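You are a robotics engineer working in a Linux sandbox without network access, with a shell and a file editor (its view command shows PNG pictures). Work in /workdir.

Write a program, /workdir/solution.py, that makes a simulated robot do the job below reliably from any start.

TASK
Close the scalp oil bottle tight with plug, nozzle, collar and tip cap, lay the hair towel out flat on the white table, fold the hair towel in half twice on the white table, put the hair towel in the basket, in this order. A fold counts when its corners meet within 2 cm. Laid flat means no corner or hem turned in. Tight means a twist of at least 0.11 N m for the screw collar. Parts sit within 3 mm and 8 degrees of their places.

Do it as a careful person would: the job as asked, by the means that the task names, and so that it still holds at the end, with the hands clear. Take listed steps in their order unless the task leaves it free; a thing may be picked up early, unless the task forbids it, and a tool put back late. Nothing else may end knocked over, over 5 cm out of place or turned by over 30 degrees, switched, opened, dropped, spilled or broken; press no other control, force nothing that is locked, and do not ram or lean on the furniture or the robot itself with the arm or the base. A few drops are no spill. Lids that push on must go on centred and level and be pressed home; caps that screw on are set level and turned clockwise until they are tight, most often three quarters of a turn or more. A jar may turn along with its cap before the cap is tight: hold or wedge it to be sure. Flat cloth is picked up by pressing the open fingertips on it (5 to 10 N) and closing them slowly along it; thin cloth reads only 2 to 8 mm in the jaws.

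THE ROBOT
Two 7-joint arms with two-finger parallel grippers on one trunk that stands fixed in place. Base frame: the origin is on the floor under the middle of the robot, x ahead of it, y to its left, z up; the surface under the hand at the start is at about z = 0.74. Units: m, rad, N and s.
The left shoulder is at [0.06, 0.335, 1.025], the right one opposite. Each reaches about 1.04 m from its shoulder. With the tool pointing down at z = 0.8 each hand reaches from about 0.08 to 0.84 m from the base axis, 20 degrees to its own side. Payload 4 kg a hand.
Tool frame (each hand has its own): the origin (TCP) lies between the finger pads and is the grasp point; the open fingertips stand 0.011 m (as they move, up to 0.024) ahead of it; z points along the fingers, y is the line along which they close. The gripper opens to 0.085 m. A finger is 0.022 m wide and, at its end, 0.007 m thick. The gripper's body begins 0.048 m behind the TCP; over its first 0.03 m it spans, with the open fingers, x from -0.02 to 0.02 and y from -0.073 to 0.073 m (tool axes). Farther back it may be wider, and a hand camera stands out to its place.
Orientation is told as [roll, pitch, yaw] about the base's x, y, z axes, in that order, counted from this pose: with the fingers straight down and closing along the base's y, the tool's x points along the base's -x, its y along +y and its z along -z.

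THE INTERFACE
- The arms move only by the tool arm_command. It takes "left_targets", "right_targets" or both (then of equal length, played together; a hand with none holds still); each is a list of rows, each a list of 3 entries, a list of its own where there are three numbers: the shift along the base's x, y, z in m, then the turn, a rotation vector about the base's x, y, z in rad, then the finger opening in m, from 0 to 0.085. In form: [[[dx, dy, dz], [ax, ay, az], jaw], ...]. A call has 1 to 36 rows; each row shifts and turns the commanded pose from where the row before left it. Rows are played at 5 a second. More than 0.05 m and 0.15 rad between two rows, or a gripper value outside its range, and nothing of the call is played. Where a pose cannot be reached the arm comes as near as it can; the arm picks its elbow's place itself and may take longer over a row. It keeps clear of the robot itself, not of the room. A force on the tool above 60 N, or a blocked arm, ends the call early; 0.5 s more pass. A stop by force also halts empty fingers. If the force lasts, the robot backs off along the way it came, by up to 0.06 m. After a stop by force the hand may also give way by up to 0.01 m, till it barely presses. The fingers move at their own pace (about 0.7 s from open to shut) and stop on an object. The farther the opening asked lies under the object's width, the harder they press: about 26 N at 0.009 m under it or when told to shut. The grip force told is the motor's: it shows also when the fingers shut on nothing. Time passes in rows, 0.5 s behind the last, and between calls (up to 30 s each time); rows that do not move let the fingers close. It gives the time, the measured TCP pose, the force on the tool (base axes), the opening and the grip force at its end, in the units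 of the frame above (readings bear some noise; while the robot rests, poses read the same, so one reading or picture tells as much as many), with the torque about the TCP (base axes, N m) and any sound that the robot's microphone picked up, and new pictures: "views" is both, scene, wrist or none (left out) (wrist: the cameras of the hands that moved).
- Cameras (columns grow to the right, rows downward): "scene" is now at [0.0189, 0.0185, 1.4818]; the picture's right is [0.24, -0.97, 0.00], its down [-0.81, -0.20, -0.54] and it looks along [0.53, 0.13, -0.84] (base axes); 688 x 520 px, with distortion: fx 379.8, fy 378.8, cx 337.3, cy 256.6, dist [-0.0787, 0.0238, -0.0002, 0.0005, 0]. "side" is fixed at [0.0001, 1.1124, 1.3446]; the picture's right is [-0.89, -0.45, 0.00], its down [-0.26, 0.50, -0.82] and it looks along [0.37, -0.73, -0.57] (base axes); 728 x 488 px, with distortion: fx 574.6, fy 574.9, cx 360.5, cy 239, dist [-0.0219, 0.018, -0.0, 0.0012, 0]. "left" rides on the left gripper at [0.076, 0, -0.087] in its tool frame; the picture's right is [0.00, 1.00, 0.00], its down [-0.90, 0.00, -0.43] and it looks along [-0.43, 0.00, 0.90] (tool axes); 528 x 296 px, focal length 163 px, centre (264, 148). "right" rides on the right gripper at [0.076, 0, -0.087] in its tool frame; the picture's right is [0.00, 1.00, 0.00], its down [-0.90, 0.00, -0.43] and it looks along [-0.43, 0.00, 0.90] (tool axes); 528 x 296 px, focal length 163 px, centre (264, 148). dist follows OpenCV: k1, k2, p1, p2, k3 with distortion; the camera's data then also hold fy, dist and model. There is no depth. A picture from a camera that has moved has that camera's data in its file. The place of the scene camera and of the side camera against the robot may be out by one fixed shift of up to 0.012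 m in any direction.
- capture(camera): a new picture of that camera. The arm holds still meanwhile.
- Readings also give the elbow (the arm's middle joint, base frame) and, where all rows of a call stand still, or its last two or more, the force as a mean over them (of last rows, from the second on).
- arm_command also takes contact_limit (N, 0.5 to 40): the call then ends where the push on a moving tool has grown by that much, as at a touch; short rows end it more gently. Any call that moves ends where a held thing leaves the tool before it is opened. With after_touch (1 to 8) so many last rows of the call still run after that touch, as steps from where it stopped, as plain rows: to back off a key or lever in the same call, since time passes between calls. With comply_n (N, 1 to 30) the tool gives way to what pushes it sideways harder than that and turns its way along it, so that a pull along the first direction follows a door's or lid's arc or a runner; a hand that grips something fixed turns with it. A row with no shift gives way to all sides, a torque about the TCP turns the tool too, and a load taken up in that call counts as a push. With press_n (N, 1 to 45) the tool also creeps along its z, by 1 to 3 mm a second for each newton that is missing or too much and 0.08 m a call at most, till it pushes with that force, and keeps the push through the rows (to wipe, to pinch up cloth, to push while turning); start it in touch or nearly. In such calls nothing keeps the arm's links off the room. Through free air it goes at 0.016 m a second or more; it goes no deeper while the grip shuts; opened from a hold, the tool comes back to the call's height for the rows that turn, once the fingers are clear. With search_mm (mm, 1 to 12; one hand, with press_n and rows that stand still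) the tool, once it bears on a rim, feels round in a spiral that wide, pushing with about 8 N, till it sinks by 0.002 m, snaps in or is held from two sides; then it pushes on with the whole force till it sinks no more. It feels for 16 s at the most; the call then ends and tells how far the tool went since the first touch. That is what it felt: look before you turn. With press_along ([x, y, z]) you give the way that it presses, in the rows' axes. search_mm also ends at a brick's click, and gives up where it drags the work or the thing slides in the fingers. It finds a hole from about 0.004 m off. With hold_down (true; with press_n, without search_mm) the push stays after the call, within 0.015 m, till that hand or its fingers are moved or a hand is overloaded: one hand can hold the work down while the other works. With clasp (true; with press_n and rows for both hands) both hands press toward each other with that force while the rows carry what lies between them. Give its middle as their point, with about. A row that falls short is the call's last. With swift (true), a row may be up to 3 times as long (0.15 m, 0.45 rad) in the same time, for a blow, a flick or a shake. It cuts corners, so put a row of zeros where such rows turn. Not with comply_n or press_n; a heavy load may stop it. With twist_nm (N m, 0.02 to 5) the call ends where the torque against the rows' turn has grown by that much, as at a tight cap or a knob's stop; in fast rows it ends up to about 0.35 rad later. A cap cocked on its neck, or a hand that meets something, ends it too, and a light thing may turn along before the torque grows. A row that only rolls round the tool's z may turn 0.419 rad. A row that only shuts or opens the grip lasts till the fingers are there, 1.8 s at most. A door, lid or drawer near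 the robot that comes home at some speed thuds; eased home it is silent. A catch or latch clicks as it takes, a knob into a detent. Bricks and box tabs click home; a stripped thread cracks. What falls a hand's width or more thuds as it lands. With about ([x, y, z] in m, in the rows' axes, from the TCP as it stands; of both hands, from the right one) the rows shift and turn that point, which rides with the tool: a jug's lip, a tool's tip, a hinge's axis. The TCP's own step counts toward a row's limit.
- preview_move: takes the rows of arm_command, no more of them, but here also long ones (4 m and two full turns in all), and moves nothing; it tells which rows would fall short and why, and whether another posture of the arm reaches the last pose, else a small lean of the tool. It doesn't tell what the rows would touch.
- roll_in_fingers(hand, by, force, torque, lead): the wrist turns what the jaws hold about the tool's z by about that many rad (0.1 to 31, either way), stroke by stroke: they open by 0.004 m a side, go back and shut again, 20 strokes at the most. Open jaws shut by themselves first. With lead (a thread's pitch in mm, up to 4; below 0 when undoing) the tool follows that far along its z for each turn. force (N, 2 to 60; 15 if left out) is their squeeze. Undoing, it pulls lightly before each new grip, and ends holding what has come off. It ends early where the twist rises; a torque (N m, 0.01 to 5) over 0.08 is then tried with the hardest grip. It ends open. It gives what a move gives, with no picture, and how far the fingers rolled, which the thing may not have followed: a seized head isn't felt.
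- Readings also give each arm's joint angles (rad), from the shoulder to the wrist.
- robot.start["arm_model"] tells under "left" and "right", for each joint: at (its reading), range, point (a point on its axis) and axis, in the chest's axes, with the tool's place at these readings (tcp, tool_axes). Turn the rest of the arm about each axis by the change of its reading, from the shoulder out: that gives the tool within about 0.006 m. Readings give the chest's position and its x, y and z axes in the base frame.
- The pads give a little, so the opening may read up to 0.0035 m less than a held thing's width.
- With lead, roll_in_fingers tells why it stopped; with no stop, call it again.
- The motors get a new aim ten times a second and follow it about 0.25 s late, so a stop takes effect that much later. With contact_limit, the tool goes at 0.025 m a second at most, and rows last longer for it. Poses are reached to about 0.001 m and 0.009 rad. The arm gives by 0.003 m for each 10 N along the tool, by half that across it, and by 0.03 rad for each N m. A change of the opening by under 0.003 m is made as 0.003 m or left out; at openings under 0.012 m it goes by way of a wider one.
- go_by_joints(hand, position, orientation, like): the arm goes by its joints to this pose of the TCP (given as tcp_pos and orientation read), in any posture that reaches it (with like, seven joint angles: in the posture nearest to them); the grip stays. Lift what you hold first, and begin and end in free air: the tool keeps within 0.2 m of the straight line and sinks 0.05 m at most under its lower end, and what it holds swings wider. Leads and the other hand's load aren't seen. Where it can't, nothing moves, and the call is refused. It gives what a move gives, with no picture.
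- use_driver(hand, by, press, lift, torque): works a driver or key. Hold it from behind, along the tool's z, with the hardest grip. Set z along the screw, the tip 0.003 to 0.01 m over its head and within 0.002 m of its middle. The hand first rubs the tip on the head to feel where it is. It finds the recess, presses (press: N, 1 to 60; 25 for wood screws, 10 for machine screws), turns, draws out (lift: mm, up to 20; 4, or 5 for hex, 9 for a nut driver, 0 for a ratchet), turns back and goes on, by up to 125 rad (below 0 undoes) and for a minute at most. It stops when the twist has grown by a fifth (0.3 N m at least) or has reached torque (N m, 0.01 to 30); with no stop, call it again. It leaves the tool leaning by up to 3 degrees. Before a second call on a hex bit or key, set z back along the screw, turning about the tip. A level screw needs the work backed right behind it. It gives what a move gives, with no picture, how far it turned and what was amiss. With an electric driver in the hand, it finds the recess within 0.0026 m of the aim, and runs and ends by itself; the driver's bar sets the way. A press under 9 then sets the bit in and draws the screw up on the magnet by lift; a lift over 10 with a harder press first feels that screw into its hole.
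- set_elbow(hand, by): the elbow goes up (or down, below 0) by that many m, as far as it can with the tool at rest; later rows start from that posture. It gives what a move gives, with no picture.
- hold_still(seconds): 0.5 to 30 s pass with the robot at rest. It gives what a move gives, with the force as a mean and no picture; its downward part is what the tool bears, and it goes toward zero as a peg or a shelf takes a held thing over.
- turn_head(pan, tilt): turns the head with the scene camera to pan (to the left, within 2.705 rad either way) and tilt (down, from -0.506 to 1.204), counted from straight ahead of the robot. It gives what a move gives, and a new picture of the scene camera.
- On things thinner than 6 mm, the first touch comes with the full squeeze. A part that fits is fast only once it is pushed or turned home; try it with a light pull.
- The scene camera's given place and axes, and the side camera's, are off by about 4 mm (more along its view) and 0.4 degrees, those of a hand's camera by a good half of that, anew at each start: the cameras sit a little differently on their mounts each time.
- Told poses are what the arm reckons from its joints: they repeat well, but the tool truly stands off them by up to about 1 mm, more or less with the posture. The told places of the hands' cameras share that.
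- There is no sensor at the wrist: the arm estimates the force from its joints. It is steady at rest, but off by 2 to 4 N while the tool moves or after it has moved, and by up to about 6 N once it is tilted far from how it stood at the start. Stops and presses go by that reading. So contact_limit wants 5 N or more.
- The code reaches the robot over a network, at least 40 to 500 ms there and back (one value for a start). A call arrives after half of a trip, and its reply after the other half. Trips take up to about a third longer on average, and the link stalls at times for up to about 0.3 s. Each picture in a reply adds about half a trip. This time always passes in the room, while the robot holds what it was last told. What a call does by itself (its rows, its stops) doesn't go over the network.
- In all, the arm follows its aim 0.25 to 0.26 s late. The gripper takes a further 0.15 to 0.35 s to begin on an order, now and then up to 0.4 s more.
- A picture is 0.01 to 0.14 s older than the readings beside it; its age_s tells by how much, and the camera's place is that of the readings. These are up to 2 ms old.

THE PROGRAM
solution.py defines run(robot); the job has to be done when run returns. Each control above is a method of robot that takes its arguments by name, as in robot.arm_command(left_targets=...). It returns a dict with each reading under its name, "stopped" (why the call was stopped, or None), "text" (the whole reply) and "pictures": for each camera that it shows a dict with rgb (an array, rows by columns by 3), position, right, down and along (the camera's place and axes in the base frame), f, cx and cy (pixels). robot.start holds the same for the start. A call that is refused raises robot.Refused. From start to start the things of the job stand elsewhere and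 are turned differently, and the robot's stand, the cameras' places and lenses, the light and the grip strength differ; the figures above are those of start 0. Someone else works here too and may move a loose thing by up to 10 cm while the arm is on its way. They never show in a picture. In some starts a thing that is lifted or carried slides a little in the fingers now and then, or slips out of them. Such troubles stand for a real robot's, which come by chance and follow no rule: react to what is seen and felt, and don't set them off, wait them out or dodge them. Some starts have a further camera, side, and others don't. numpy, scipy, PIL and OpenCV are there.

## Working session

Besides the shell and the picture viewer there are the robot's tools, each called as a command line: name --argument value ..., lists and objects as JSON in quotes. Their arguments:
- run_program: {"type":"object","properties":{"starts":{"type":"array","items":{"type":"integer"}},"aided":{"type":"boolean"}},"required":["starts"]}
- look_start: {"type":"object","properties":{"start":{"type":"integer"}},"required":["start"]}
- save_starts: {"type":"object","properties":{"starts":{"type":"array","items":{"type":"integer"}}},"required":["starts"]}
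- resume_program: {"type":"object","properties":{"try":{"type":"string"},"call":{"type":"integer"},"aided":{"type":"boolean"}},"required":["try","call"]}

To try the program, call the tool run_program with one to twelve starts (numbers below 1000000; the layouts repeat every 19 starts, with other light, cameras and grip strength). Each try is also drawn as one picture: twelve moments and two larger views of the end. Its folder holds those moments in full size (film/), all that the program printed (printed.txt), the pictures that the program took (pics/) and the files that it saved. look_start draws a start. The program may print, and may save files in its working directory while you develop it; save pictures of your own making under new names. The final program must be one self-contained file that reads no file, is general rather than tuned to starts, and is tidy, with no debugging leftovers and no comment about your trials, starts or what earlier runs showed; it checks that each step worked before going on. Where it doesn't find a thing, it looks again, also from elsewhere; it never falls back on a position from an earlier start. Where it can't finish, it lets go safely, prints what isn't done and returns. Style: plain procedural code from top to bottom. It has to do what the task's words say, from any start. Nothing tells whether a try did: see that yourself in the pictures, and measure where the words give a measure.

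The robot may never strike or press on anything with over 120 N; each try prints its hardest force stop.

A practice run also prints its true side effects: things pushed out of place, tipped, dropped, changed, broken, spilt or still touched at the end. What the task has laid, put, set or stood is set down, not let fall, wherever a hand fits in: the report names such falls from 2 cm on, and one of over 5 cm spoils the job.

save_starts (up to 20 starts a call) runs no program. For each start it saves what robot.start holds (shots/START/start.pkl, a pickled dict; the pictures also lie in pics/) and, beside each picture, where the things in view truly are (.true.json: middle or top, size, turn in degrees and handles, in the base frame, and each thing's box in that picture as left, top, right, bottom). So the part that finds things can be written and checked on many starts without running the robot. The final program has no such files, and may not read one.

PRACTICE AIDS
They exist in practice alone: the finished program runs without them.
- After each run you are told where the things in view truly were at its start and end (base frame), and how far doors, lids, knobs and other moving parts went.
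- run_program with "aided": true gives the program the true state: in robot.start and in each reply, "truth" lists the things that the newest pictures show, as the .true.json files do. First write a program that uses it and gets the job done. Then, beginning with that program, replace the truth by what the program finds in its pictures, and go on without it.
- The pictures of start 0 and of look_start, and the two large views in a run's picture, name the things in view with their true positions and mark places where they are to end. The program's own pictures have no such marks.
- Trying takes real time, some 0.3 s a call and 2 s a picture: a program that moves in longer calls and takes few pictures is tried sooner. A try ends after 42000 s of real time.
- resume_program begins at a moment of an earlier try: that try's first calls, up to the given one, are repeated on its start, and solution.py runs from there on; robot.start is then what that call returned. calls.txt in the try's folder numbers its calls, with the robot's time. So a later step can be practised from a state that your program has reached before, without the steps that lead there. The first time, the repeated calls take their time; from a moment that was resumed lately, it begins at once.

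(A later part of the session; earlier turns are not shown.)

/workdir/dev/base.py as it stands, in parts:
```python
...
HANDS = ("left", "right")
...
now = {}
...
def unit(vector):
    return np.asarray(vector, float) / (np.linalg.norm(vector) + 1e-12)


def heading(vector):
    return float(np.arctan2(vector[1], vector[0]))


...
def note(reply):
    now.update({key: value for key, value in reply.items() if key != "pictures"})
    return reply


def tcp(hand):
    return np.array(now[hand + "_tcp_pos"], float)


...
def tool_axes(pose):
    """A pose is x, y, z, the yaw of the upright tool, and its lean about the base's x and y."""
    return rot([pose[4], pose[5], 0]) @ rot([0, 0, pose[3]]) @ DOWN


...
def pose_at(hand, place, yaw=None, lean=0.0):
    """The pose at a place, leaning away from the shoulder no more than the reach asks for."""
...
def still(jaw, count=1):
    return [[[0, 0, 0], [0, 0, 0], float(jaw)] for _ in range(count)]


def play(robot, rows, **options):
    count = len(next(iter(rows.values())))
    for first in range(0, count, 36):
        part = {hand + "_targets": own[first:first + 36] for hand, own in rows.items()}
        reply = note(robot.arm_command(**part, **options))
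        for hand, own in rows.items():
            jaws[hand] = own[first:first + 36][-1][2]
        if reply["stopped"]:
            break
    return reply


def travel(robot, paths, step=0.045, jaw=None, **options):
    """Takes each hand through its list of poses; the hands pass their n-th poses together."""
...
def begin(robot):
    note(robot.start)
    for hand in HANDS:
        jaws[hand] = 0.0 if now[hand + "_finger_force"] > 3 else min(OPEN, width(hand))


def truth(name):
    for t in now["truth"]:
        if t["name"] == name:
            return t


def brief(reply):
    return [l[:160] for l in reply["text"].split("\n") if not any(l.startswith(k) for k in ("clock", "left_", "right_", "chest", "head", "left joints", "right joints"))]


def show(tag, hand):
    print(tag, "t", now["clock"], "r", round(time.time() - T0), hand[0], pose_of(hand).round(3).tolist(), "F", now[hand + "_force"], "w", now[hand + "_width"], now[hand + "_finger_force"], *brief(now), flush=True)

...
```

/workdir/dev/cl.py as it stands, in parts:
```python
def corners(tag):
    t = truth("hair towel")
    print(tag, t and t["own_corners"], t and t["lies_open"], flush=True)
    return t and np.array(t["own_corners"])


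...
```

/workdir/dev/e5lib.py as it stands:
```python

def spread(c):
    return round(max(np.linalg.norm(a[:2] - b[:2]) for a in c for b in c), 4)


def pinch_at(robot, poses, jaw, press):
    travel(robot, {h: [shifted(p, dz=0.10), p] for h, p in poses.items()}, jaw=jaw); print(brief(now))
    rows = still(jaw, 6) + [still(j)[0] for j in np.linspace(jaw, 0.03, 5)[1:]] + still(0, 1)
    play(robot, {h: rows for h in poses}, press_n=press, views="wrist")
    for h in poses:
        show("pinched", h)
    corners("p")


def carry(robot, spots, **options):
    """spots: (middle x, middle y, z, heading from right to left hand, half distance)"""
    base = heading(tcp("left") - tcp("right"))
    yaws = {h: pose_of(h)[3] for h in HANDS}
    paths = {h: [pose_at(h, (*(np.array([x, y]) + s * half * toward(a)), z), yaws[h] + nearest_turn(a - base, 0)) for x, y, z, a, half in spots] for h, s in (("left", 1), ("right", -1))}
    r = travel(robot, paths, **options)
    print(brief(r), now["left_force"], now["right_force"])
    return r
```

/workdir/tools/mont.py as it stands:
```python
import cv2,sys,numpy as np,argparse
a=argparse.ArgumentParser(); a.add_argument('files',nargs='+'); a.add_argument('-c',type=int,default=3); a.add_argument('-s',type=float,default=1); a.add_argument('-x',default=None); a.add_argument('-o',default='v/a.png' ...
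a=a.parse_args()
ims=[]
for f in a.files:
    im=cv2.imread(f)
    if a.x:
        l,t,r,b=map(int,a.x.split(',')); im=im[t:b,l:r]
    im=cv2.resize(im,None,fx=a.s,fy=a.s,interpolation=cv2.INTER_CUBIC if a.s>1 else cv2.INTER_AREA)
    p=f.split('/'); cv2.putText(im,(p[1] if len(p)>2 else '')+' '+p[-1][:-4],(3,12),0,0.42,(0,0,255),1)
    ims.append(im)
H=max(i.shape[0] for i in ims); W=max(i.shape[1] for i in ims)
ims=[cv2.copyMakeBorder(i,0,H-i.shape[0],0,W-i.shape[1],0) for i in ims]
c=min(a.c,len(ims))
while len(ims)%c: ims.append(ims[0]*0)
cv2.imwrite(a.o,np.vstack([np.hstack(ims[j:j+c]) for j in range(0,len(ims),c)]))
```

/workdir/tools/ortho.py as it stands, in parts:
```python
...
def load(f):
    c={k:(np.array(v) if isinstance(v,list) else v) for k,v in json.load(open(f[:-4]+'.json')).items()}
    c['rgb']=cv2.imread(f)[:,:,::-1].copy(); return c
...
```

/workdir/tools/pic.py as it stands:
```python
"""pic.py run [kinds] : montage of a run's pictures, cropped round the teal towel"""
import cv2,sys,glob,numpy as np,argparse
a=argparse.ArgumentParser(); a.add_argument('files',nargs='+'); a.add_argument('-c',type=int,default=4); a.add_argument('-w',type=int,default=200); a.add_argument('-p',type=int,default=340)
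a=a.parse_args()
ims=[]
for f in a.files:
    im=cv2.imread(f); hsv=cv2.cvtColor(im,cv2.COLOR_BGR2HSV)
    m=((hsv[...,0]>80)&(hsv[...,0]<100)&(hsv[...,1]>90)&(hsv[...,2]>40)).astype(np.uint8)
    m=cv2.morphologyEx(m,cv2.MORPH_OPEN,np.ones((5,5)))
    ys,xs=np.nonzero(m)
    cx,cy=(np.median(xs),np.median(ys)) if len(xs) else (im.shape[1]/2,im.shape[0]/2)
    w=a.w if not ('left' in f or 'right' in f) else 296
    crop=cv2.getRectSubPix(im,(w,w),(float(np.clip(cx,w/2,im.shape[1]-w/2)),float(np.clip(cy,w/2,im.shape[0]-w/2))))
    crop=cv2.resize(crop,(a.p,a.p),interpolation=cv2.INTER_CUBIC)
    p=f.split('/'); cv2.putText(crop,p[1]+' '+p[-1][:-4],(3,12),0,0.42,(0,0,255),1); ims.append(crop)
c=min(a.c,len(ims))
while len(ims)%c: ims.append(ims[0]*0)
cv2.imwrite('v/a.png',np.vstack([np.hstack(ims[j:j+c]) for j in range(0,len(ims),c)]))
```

View /workdir/v/a.png

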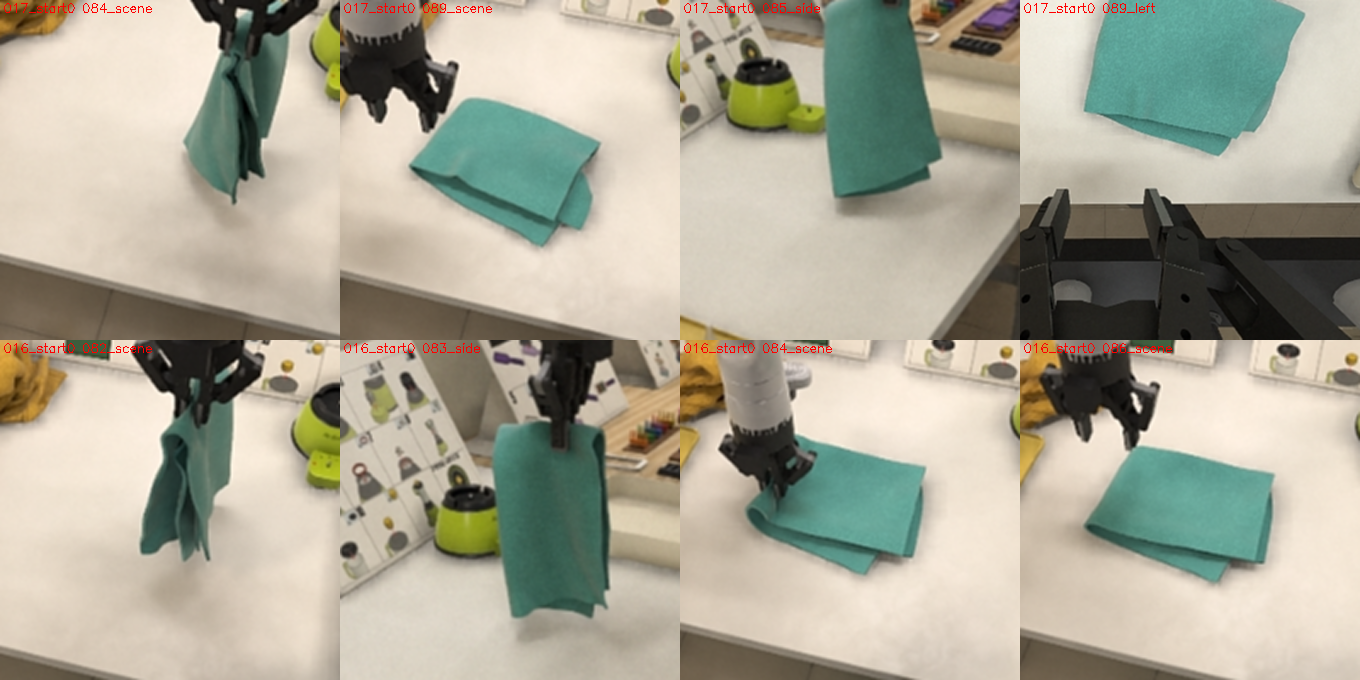

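```bash
cd /workdir && cat > dev/e7lib.py <<'EOF'

def tip_pose(tips, yaw, lean, way):
    """fingertips at tips, the wrist leaning toward way"""
    p = np.array([*tips, yaw, -lean * way[1], lean * way[0]])
    p[:3] -= 0.024 * tool_axes(p)[:, 2]
    return p


def carry2(robot, spots, way, half, yaws, **options):
    """spots: (middle xy, z of the tips, lean)"""
    side = unit(tcp("left")[:2] - tcp("right")[:2])
    across = np.array([-way[1], way[0]]); across = across * np.sign(across @ side)
    paths = {h: [tip_pose((*(m + s * half * across), z), yaws[h], lean, way) for m, z, lean in spots] for h, s in (("left", 1), ("right", -1))}
    r = travel(robot, paths, **options)
    print(brief(r), now["left_force"], now["right_force"])
    return r


def lay2(robot, end, way, half, yaws, leg, lean, last=0.78, floor=0.74, low=0.025):
    z = floor + leg - 0.02
    L = leg
    pts = [(-L - 0.07, z + 0.025, lean), (-L - 0.01, z, lean), (-L + 0.04, z - 0.025, lean), (-0.06, floor + low + 0.045, last), (-0.02, floor + low + 0.01, last), (0, floor + low, last)]
    carry2(robot, [(end + pts[0][0] * way, z + 0.04, lean)] * 3, way, half, yaws, step=0.02); corners("hang")
    note(robot.capture(camera="side"))
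    carry2(robot, [(end + s * way, z, l) for s, z, l in pts], way, half, yaws, step=0.012); corners("laid")
    note(robot.capture(camera="side"))
    play(robot, {h: still(0.04) for h in HANDS})
    carry2(robot, [(end + 0.05 * way, floor + low + 0.035, last), (end + 0.06 * way, floor + 0.16, 0.3)], way, half, yaws, step=0.02, views="both")
    note(robot.capture(camera="side"))
    c = corners("up")
    print("p", ((c[:, :2] - c[:, :2].mean(0)) * 1000).round().tolist(), "spread", spread(c), truth("hair towel")["corners"], truth("hair towel")["top_z"])
    return c
EOF
cat > dev/e7.py <<'EOF'

def run(robot):
    begin(robot)
    c = corners("once")
    travel(robot, {"left": [pose_at("left", (0.48, 0.27, 0.92), -np.pi / 2)], "right": [pose_at("right", (0.48, -0.05, 0.92), -1.5 * np.pi)]})
    mid = c[:, :2].mean(0)
    u = unit(((c[0] + c[3]) - (c[1] + c[2]))[:2]); v = np.array([-u[1], u[0]])
    a = heading(v)
    yaws = {"left": -np.pi / 2, "right": -1.5 * np.pi}
    pinch_at(robot, {"left": pose_at("left", (*(mid + 0.185 * v), 0.775), a - np.pi), "right": pose_at("right", (*(mid + 0.016 * v), 0.775), a - 2 * np.pi)}, 0.065, 12)
    m = (tcp("left") + tcp("right"))[:2] / 2
    half = np.linalg.norm(tcp("left") - tcp("right")) / 2 + 0.001
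    way = np.array([-1.0, 0])
    carry2(robot, [(m, 0.90, 0)], way, half, yaws, step=0.02); corners("vertical")
    c = lay2(robot, np.array([0.48, m[1]]), way, half, yaws, 0.15, 0.78)
    nose = np.array(truth("hair towel")["corners"])[:, 0]
    nose = np.sort(nose)[:2].mean()
    rows = lambda j: {h: [still(x)[0] for x in j] for h in HANDS}
    poses = lambda dx, z: {h: [np.array([nose + dx, m[1] + s * (half - 0.008), z, yaws[h], 0, -0.78])] for h, s in (("left", 1), ("right", -1))}
    travel(robot, poses(-0.03, 0.82), jaw=0.07)
    travel(robot, poses(-0.005, 0.786), step=0.015)
    travel(robot, poses(0.022, 0.786), step=0.008, views="wrist"); corners("round"); show("r", "left"); show("r", "right")
    note(robot.capture(camera="side"))
    play(robot, rows([0.05, 0.03, 0]), views="wrist"); corners("regrip"); show("r", "left"); show("r", "right")
    note(robot.capture(camera="side"))
    carry2(robot, [(np.array([nose + 0.06, m[1]]), 0.83, 0.78), (np.array([nose + 0.14, m[1]]), 0.92, 0.78)], way, half - 0.008, yaws, step=0.02)
    lay2(robot, np.array([0.48, m[1]]), way, half - 0.008, yaws, 0.15, 0.78)
EOF
cat dev/base.py dev/cl.py dev/e5lib.py dev/e7lib.py dev/e7.py > solution.py
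```

```text
(no output)
```

resume_program --try "022_start0" --call 54 --aided true

```text
start 0: the program ran to its end; ended at 217 s after 25 calls; force stops 0; side effects: towel basket was pushed out of place; picture: runs/023_start0/film.png
truly, at the start (base frame, m): scalp oil bottle middle [0.564, 0.478, 0.794], turned -93.0 degrees; nozzle middle [0.492, 0.452, 0.763], turned -93.0 degrees; drip plug middle [0.496, 0.51, 0.753], turned -93.0 degrees; screw collar middle [0.431, 0.457, 0.753], turned -93.0 degrees; tip cap middle [0.436, 0.513, 0.752], turned -93.0 degrees; hair towel middle [0.529, 0.164, 0.766], its own corners [[0.596, 0.236, 0.743], [0.527, 0.178, 0.743], [0.398, 0.239, 0.743], [0.573, 0.116, 0.783]], 20% lying open; white table top [0.665, 0.172, 0.74], turned 90.0 degrees; towel basket top [0.495, -0.188, 0.744], turned -90.0 degrees; small yellow tray middle [0.504, 0.481, 0.745], turned -93.0 degrees; yellow t-shirt middle [0.722, 0.433, 0.772], its own corners (two of the hem, then the upper outer ends) [[0.801, 0.437, 0.741], [0.729, 0.429, 0.741], [0.673, 0.531, 0.741], [0.777, 0.356, 0.741]], the middle of its top edge [0.638, 0.456, 0.745], 21% lying open; basket middle [0.495, -0.188, 0.762], turned -90.0 degrees
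truly, at the end (base frame, m): scalp oil bottle middle [0.564, 0.478, 0.794], turned -93.0 degrees; nozzle middle [0.492, 0.452, 0.763], turned -93.0 degrees; drip plug middle [0.496, 0.51, 0.753], turned -93.0 degrees; screw collar middle [0.431, 0.457, 0.753], turned -93.0 degrees; tip cap middle [0.436, 0.513, 0.752], turned -93.0 degrees; hair towel middle [0.537, 0.114, 0.752], its own corners [[0.602, -0.002, 0.751], [0.589, 0.006, 0.743], [0.614, 0.012, 0.743], [0.619, 0.016, 0.752]], 27% lying open; white table top [0.665, 0.172, 0.74], turned 90.0 degrees; towel basket top [0.495, -0.272, 0.744], turned -90.0 degrees; small yellow tray middle [0.504, 0.481, 0.745], turned -93.0 degrees; basket middle [0.495, -0.272, 0.762], turned -90.0 degrees; mini blender base middle [0.739, -0.103, 0.782], turned -90.0 degrees; yellow t-shirt middle [0.722, 0.433, 0.772], its own corners (two of the hem, then the upper outer ends) [[0.801, 0.437, 0.741], [0.729, 0.429, 0.741], [0.673, 0.531, 0.741], [0.777, 0.356, 0.741]], the middle of its top edge [0.638, 0.456, 0.745], 21% lying open
0108 25.6
p [[0.631, -0.009, 0.748], [0.399, 0.001, 0.754], [0.398, 0.008, 0.743], [0.633, 0.004, 0.743]] 0.42
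[] [-0.3, 1.0, 1.5] [3.3, 1.6, -0.1]
vertical [[0.518, -0.008, 0.781], [0.486, 0.008, 0.78], [0.507, 0.017, 0.762], [0.523, 0.01, 0.762]] 0.1
[] [1.7, -2.0, -0.5] [0.7, 0.5, -1.7]
hang [[0.727, -0.003, 0.8], [0.681, 0.006, 0.795], [0.722, 0.017, 0.779], [0.732, 0.014, 0.781]] 0.11
['left hand out of reach, approached as far as the arm can: row 25 (row 25: joint 4 at its end (1 is at the shoulder); short by 0.007 m and 0.0 rad)'] [1.4, -1.8, 0.1] [2.7, 0.8, 2.7]
laid [[0.606, -0.008, 0.748], [0.576, 0.0, 0.743], [0.614, 0.011, 0.743], [0.622, 0.007, 0.749]] 0.27
['left hand out of reach, approached as far as the arm can: row 2 (row 2: joint 4, 6 at its end (1 is at the shoulder); short by 0.02 m and 0.0 rad)'] [0.4, -0.9, 0.1] [2.7, -0.3, 1.6]
up [[0.606, -0.008, 0.748], [0.576, 0.0, 0.743], [0.614, 0.011, 0.743], [0.622, 0.007, 0.749]] 0.3
p [[2.0, -10.0], [-28.0, -2.0], [10.0, 8.0], [18.0, 5.0]] spread 0.0465 [[0.459, 0.005, 0.757], [0.606, -0.008, 0.748], [0.633, 0.215, 0.764], [0.479, 0.225, 0.756]] 0.774
round [[0.608, -0.007, 0.748], [0.578, 0.001, 0.743], [0.616, 0.012, 0.743], [0.624, 0.008, 0.749]] 0.28
r t 197.5 r 770 l [0.491, 0.183, 0.786, -1.571, -0.0, -0.782] F [1.0, -1.2, 0.1] w 0.0705 0.1
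r t 197.5 r 770 r [0.491, 0.032, 0.786, -4.706, 0.005, -0.782] F [1.2, 0.0, 1.1] w 0.0699 0.7
regrip [[0.625, -0.005, 0.748], [0.595, 0.002, 0.743], [0.632, 0.015, 0.743], [0.641, 0.01, 0.749]] 0.27
r t 200.9 r 818 l [0.491, 0.183, 0.786, -1.57, -0.002, -0.782] F [0.8, -1.2, 0.2] w 0.0081 25.8
r t 200.9 r 818 r [0.491, 0.032, 0.787, -4.707, 0.004, -0.784] F [1.3, 0.2, 1.0] w 0.0081 25.9
[] [1.1, -0.6, -1.2] [1.0, -0.4, 1.4]
[] [0.7, -2.9, 0.6] [0.5, 0.8, 0.1]
hang [[0.73, -0.002, 0.798], [0.699, 0.006, 0.792], [0.723, 0.012, 0.774], [0.736, 0.016, 0.777]] 0.11
[] [1.3, -2.0, 2.1] [1.6, 0.2, 1.8]
laid [[0.602, -0.003, 0.752], [0.588, 0.006, 0.743], [0.614, 0.012, 0.743], [0.619, 0.015, 0.752]] 0.26
['left hand out of reach, approached as far as the arm can: row 1 (row 1: joint 4, 6 at its end (1 is at the shoulder); short by 0.008 m and 0.0 rad)'] [1.4, -1.5, 2.3] [1.5, -0.1, 1.9]
up [[0.602, -0.002, 0.751], [0.589, 0.006, 0.743], [0.614, 0.012, 0.743], [0.619, 0.016, 0.752]] 0.27
p [[-4.0, -10.0], [-17.0, -2.0], [8.0, 4.0], [13.0, 8.0]] spread 0.0316 [[0.467, 0.226, 0.766], [0.455, 0.005, 0.76], [0.602, -0.002, 0.751], [0.613, 0.223, 0.768]] 0.774
```

```bash
cd /workdir; head -5 runs/023_start0/printed.txt | cut -c1-200; tail -26 runs/023_start0/calls.txt | sed 's/arm_command//' | tr '\n' ';'; python3 tools/pic.py -w 150 runs/023_start0/pics/*_side.png $(ls runs/023_start0/pics/*_right.png | tail -4)
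```

```text
once [[0.66, -0.004, 0.745], [0.365, 0.004, 0.753], [0.366, 0.013, 0.743], [0.661, 0.012, 0.743]] 0.5
[]
pinched t 171.1 r 450 l [0.517, 0.19, 0.77, -1.585, 0.003, -0.008] F [-1.0, 1.0, 12.6] w 0.0144 23.9
pinched t 171.1 r 450 r [0.515, 0.025, 0.77, -4.723, 0.007, -0.007] F [2.8, 1.3, 12.3] w 0.0108 25.6
p [[0.631, -0.009, 0.748], [0.399, 0.001, 0.754], [0.398, 0.008, 0.743], [0.633, 0.004, 0.743]] 0.42
54 160.6 s ;55 164.1 s ;56 165.9 s ;57 171.1 s ;58 173.5 s ;59 176.4 s ;60 176.7 s capture;61 182.6 s ;62 182.8 s capture;63 184.7 s ;64 192.6 s ;65 193.1 s capture;66 194.6 s ;67 196.0 s ;68 197.5 s ;69 197.9 s capture;70 200.9 s ;71 201.3 s capture;72 204.4 s ;73 206.5 s ;74 206.7 s capture;75 212.7 s ;76 212.9 s capture;77 214.4 s ;78 216.0 s ;79 216.4 s capture;
```

View /workdir/v/a.png

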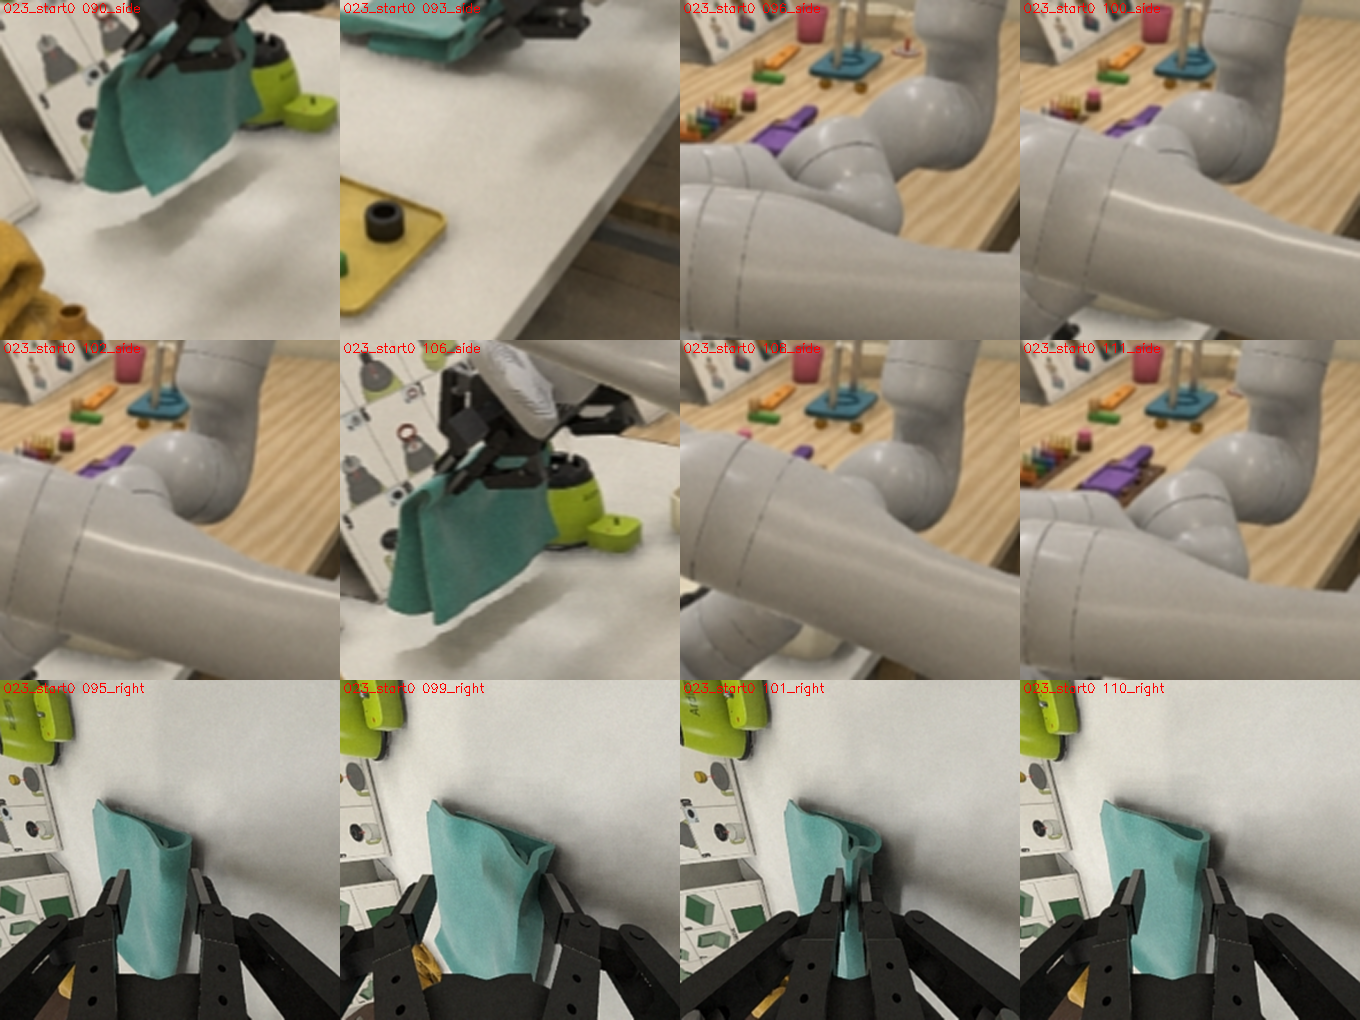

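```bash
cd /workdir
python3 - <<'EOF'
import json,glob,numpy as np,sys
sys.path.insert(0,'tools')
from ortho import *
L={}
for k in range(19):
    t={}
    for f in glob.glob(f'shots/{k}/pics/*.true.json'):
        for x in json.load(open(f))['things']: t.setdefault(x['name'],x)
    L[k]=t
    g=lambda n,key: np.array(t[n][key][:2]) if n in t else np.array([np.nan]*2)
    T=g('white table','top')
    print(k,T,'basket',(g('basket','centre')-T).round(3),t['basket']['yaw'],'tray',(g('small yellow tray','centre')-T).round(3),t.get('small yellow tray',{}).get('yaw'),'bottle',(g('scalp oil bottle','centre')-T).round(3),'collar',(g('screw collar','centre')-T).round(3),'towel',(g('hair towel','centre')-T).round(3))
json.dump(L,open('tools/layouts.json','w'))
EOF
ls runs/013_start0/pics | grep png | head -20 | tr '\n' ' '; python3 tools/mont.py shots/0/pics/000_right.png runs/021_start0/pics/093_side.png shots/3/pics/000_right.png shots/5/pics/000_scene.png -c 2 -s 1
```

```text
0 [0.665 0.172] basket [-0.17 -0.36] -90.0 tray [-0.161  0.309] -93.0 bottle [-0.101  0.306] collar [-0.234  0.285] towel [-0.136 -0.008]
1 [0.665 0.072] basket [-0.17 -0.36] -90.0 tray [-0.229  0.299] -94.0 bottle [-0.169  0.294] collar [-0.303  0.276] towel [-0.136 -0.008]
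2 [0.615 0.222] basket [-0.17 -0.36] -90.0 tray [-0.206  0.296] -94.0 bottle [-0.146  0.292] collar [-0.279  0.273] towel [-0.136 -0.008]
3 [0.665 0.122] basket [-0.17 -0.36] -90.0 tray [-0.18   0.304] -101.0 bottle [-0.121  0.293] collar [-0.256  0.29 ] towel [-0.136 -0.008]
4 [0.665 0.222] basket [-0.17 -0.36] -90.0 tray [-0.206  0.308] -94.0 bottle [-0.146  0.304] collar [-0.28   0.286] towel [-0.136 -0.008]
5 [0.715 0.272] basket [-0.17 -0.36] -90.0 tray [-0.209  0.328] -64.0 bottle [-0.155  0.354] collar [-0.262  0.272] towel [-0.136 -0.008]
6 [0.665 0.172] basket [-0.17 -0.36] -90.0 tray [-0.168  0.31 ] -91.0 bottle [-0.108  0.309] collar [-0.24   0.283] towel [-0.136 -0.008]
7 [0.615 0.172] basket [-0.17 -0.36] -90.0 tray [-0.183  0.304] -86.0 bottle [-0.123  0.309] collar [-0.253  0.271] towel [-0.136 -0.008]
8 [0.665 0.122] basket [-0.17 -0.36] -90.0 tray [-0.194  0.309] -103.0 bottle [-0.136  0.296] collar [-0.271  0.297] towel [-0.136 -0.008]
9 [0.665 0.122] basket [-0.17 -0.36] -90.0 tray [-0.18   0.318] -75.0 bottle [-0.122  0.333] collar [-0.242  0.272] towel [-0.136 -0.008]
10 [0.665 0.222] basket [-0.17 -0.36] -90.0 tray [nan nan] None bottle [-0.165  0.306] collar [-0.299  0.296] towel [-0.136 -0.008]
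11 [0.665 0.072] basket [-0.17 -0.36] -90.0 tray [-0.216  0.289] -103.0 bottle [-0.157  0.276] collar [-0.292  0.277] towel [-0.136 -0.008]
12 [0.665 0.122] basket [-0.179 -0.355] -91.0 tray [-0.214  0.327] -82.0 bottle [-0.155  0.335] collar [-0.282  0.289] towel [-0.136 -0.008]
13 [0.665 0.222] basket [-0.181 -0.358] -91.0 tray [-0.21  0.32] -80.0 bottle [-0.151  0.331] collar [-0.276  0.28 ] towel [-0.136 -0.008]
14 [0.765 0.222] basket [-0.17 -0.36] -90.0 tray [-0.185  0.306] -86.0 bottle [-0.125  0.311] collar [-0.255  0.273] towel [-0.136 -0.008]
15 [nan nan] basket [nan nan] -90.0 tray [nan nan] -101.0 bottle [nan nan] collar [nan nan] towel [nan nan]
16 [0.665 0.172] basket [-0.17 -0.36] -90.0 tray [-0.209  0.298] -85.0 bottle [-0.149  0.303] collar [-0.278  0.263] towel [-0.136 -0.008]
17 [0.765 0.222] basket [-0.17 -0.36] -90.0 tray [-0.211  0.309] -92.0 bottle [-0.151  0.307] collar [-0.284  0.283] towel [-0.136 -0.008]
18 [0.665 0.122] basket [-0.17 -0.36] -90.0 tray [-0.172  0.304] -80.0 bottle [-0.113  0.315] collar [-0.238  0.264] towel [-0.136 -0.008]
049_scene.png 052_right.png 061_scene.png 066_scene.png 
```

View /workdir/v/a.png

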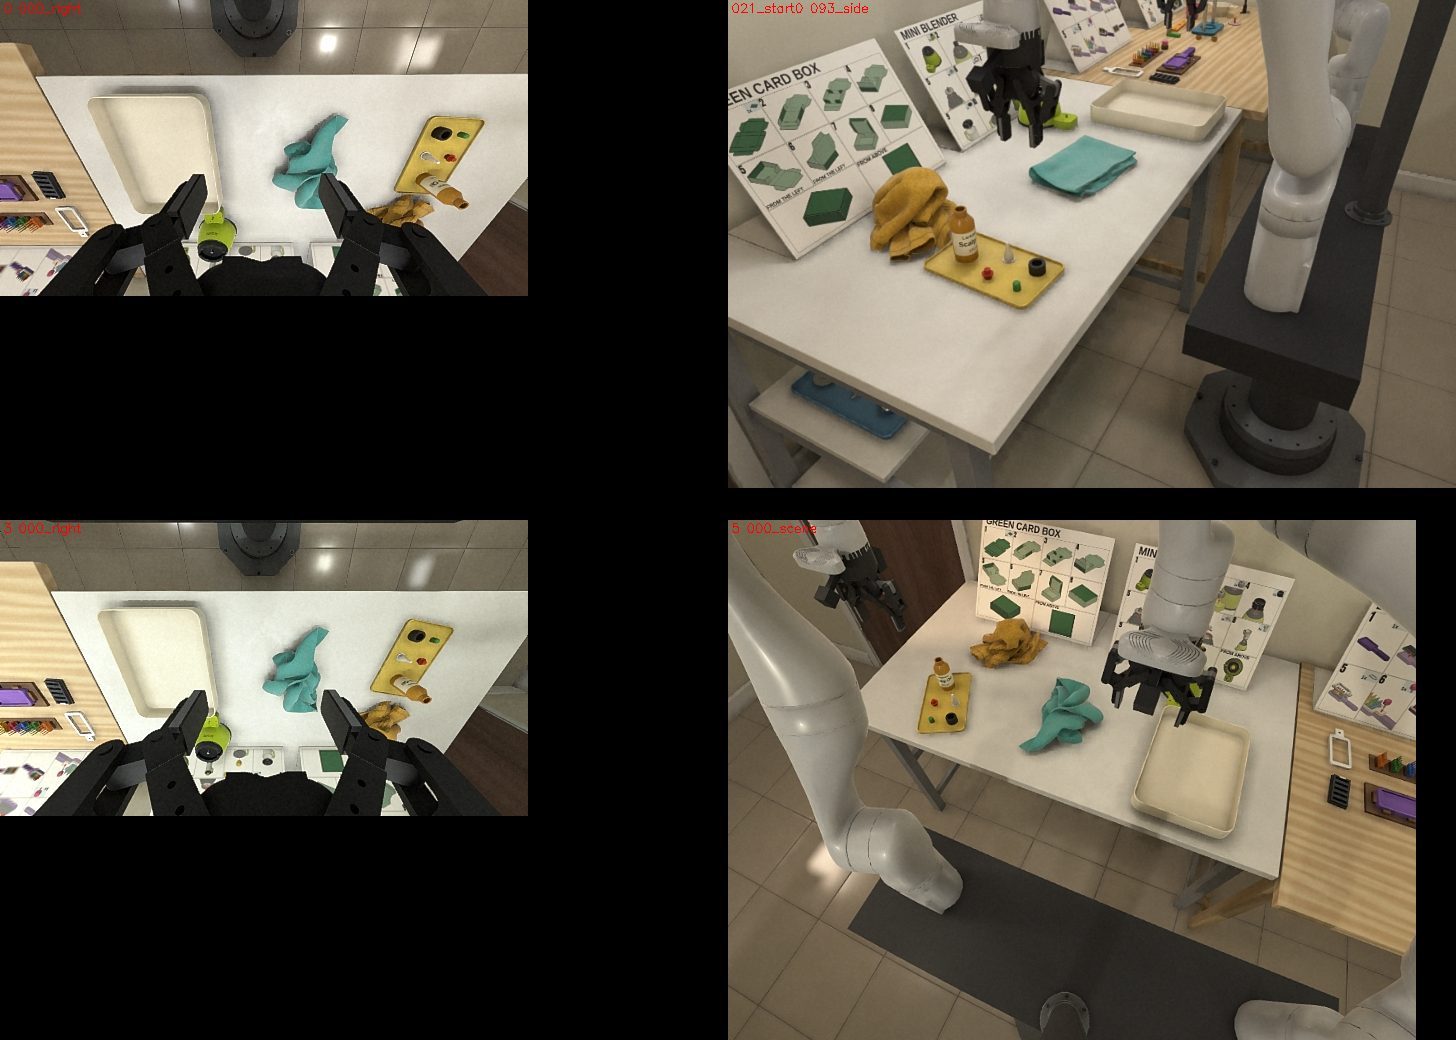

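```bash
cd /workdir; ls; ls dev tools runs; nproc; free -g
```

```text
dev
pics
runs
shots
solution.py
start0
tools
v
dev:
b0.py
b1.py
b2.py
base.py
cl.py
e1.py
e2.py
e3.py
e4.py
e5.py
e5lib.py
e6.py
e7.py
e7lib.py
ids.py

runs:
002_start0
003_start0
004_start0
004_start16
004_start6
005_start0
006_start0
007_start0
008_start0
009_start0
010_start0
011_start0
012_start0
013_start0
014_start0
015_start0
016_start0
017_start0
018_start0
019_start0
020_start0
021_start0
022_start0
023_start0

tools:
layouts.json
mont.py
ortho.py
pic.py
summ.py
2
               total        used        free      shared  buff/cache   available
Mem:               3           0           3           0           0           3
Swap:              0           0           0
```

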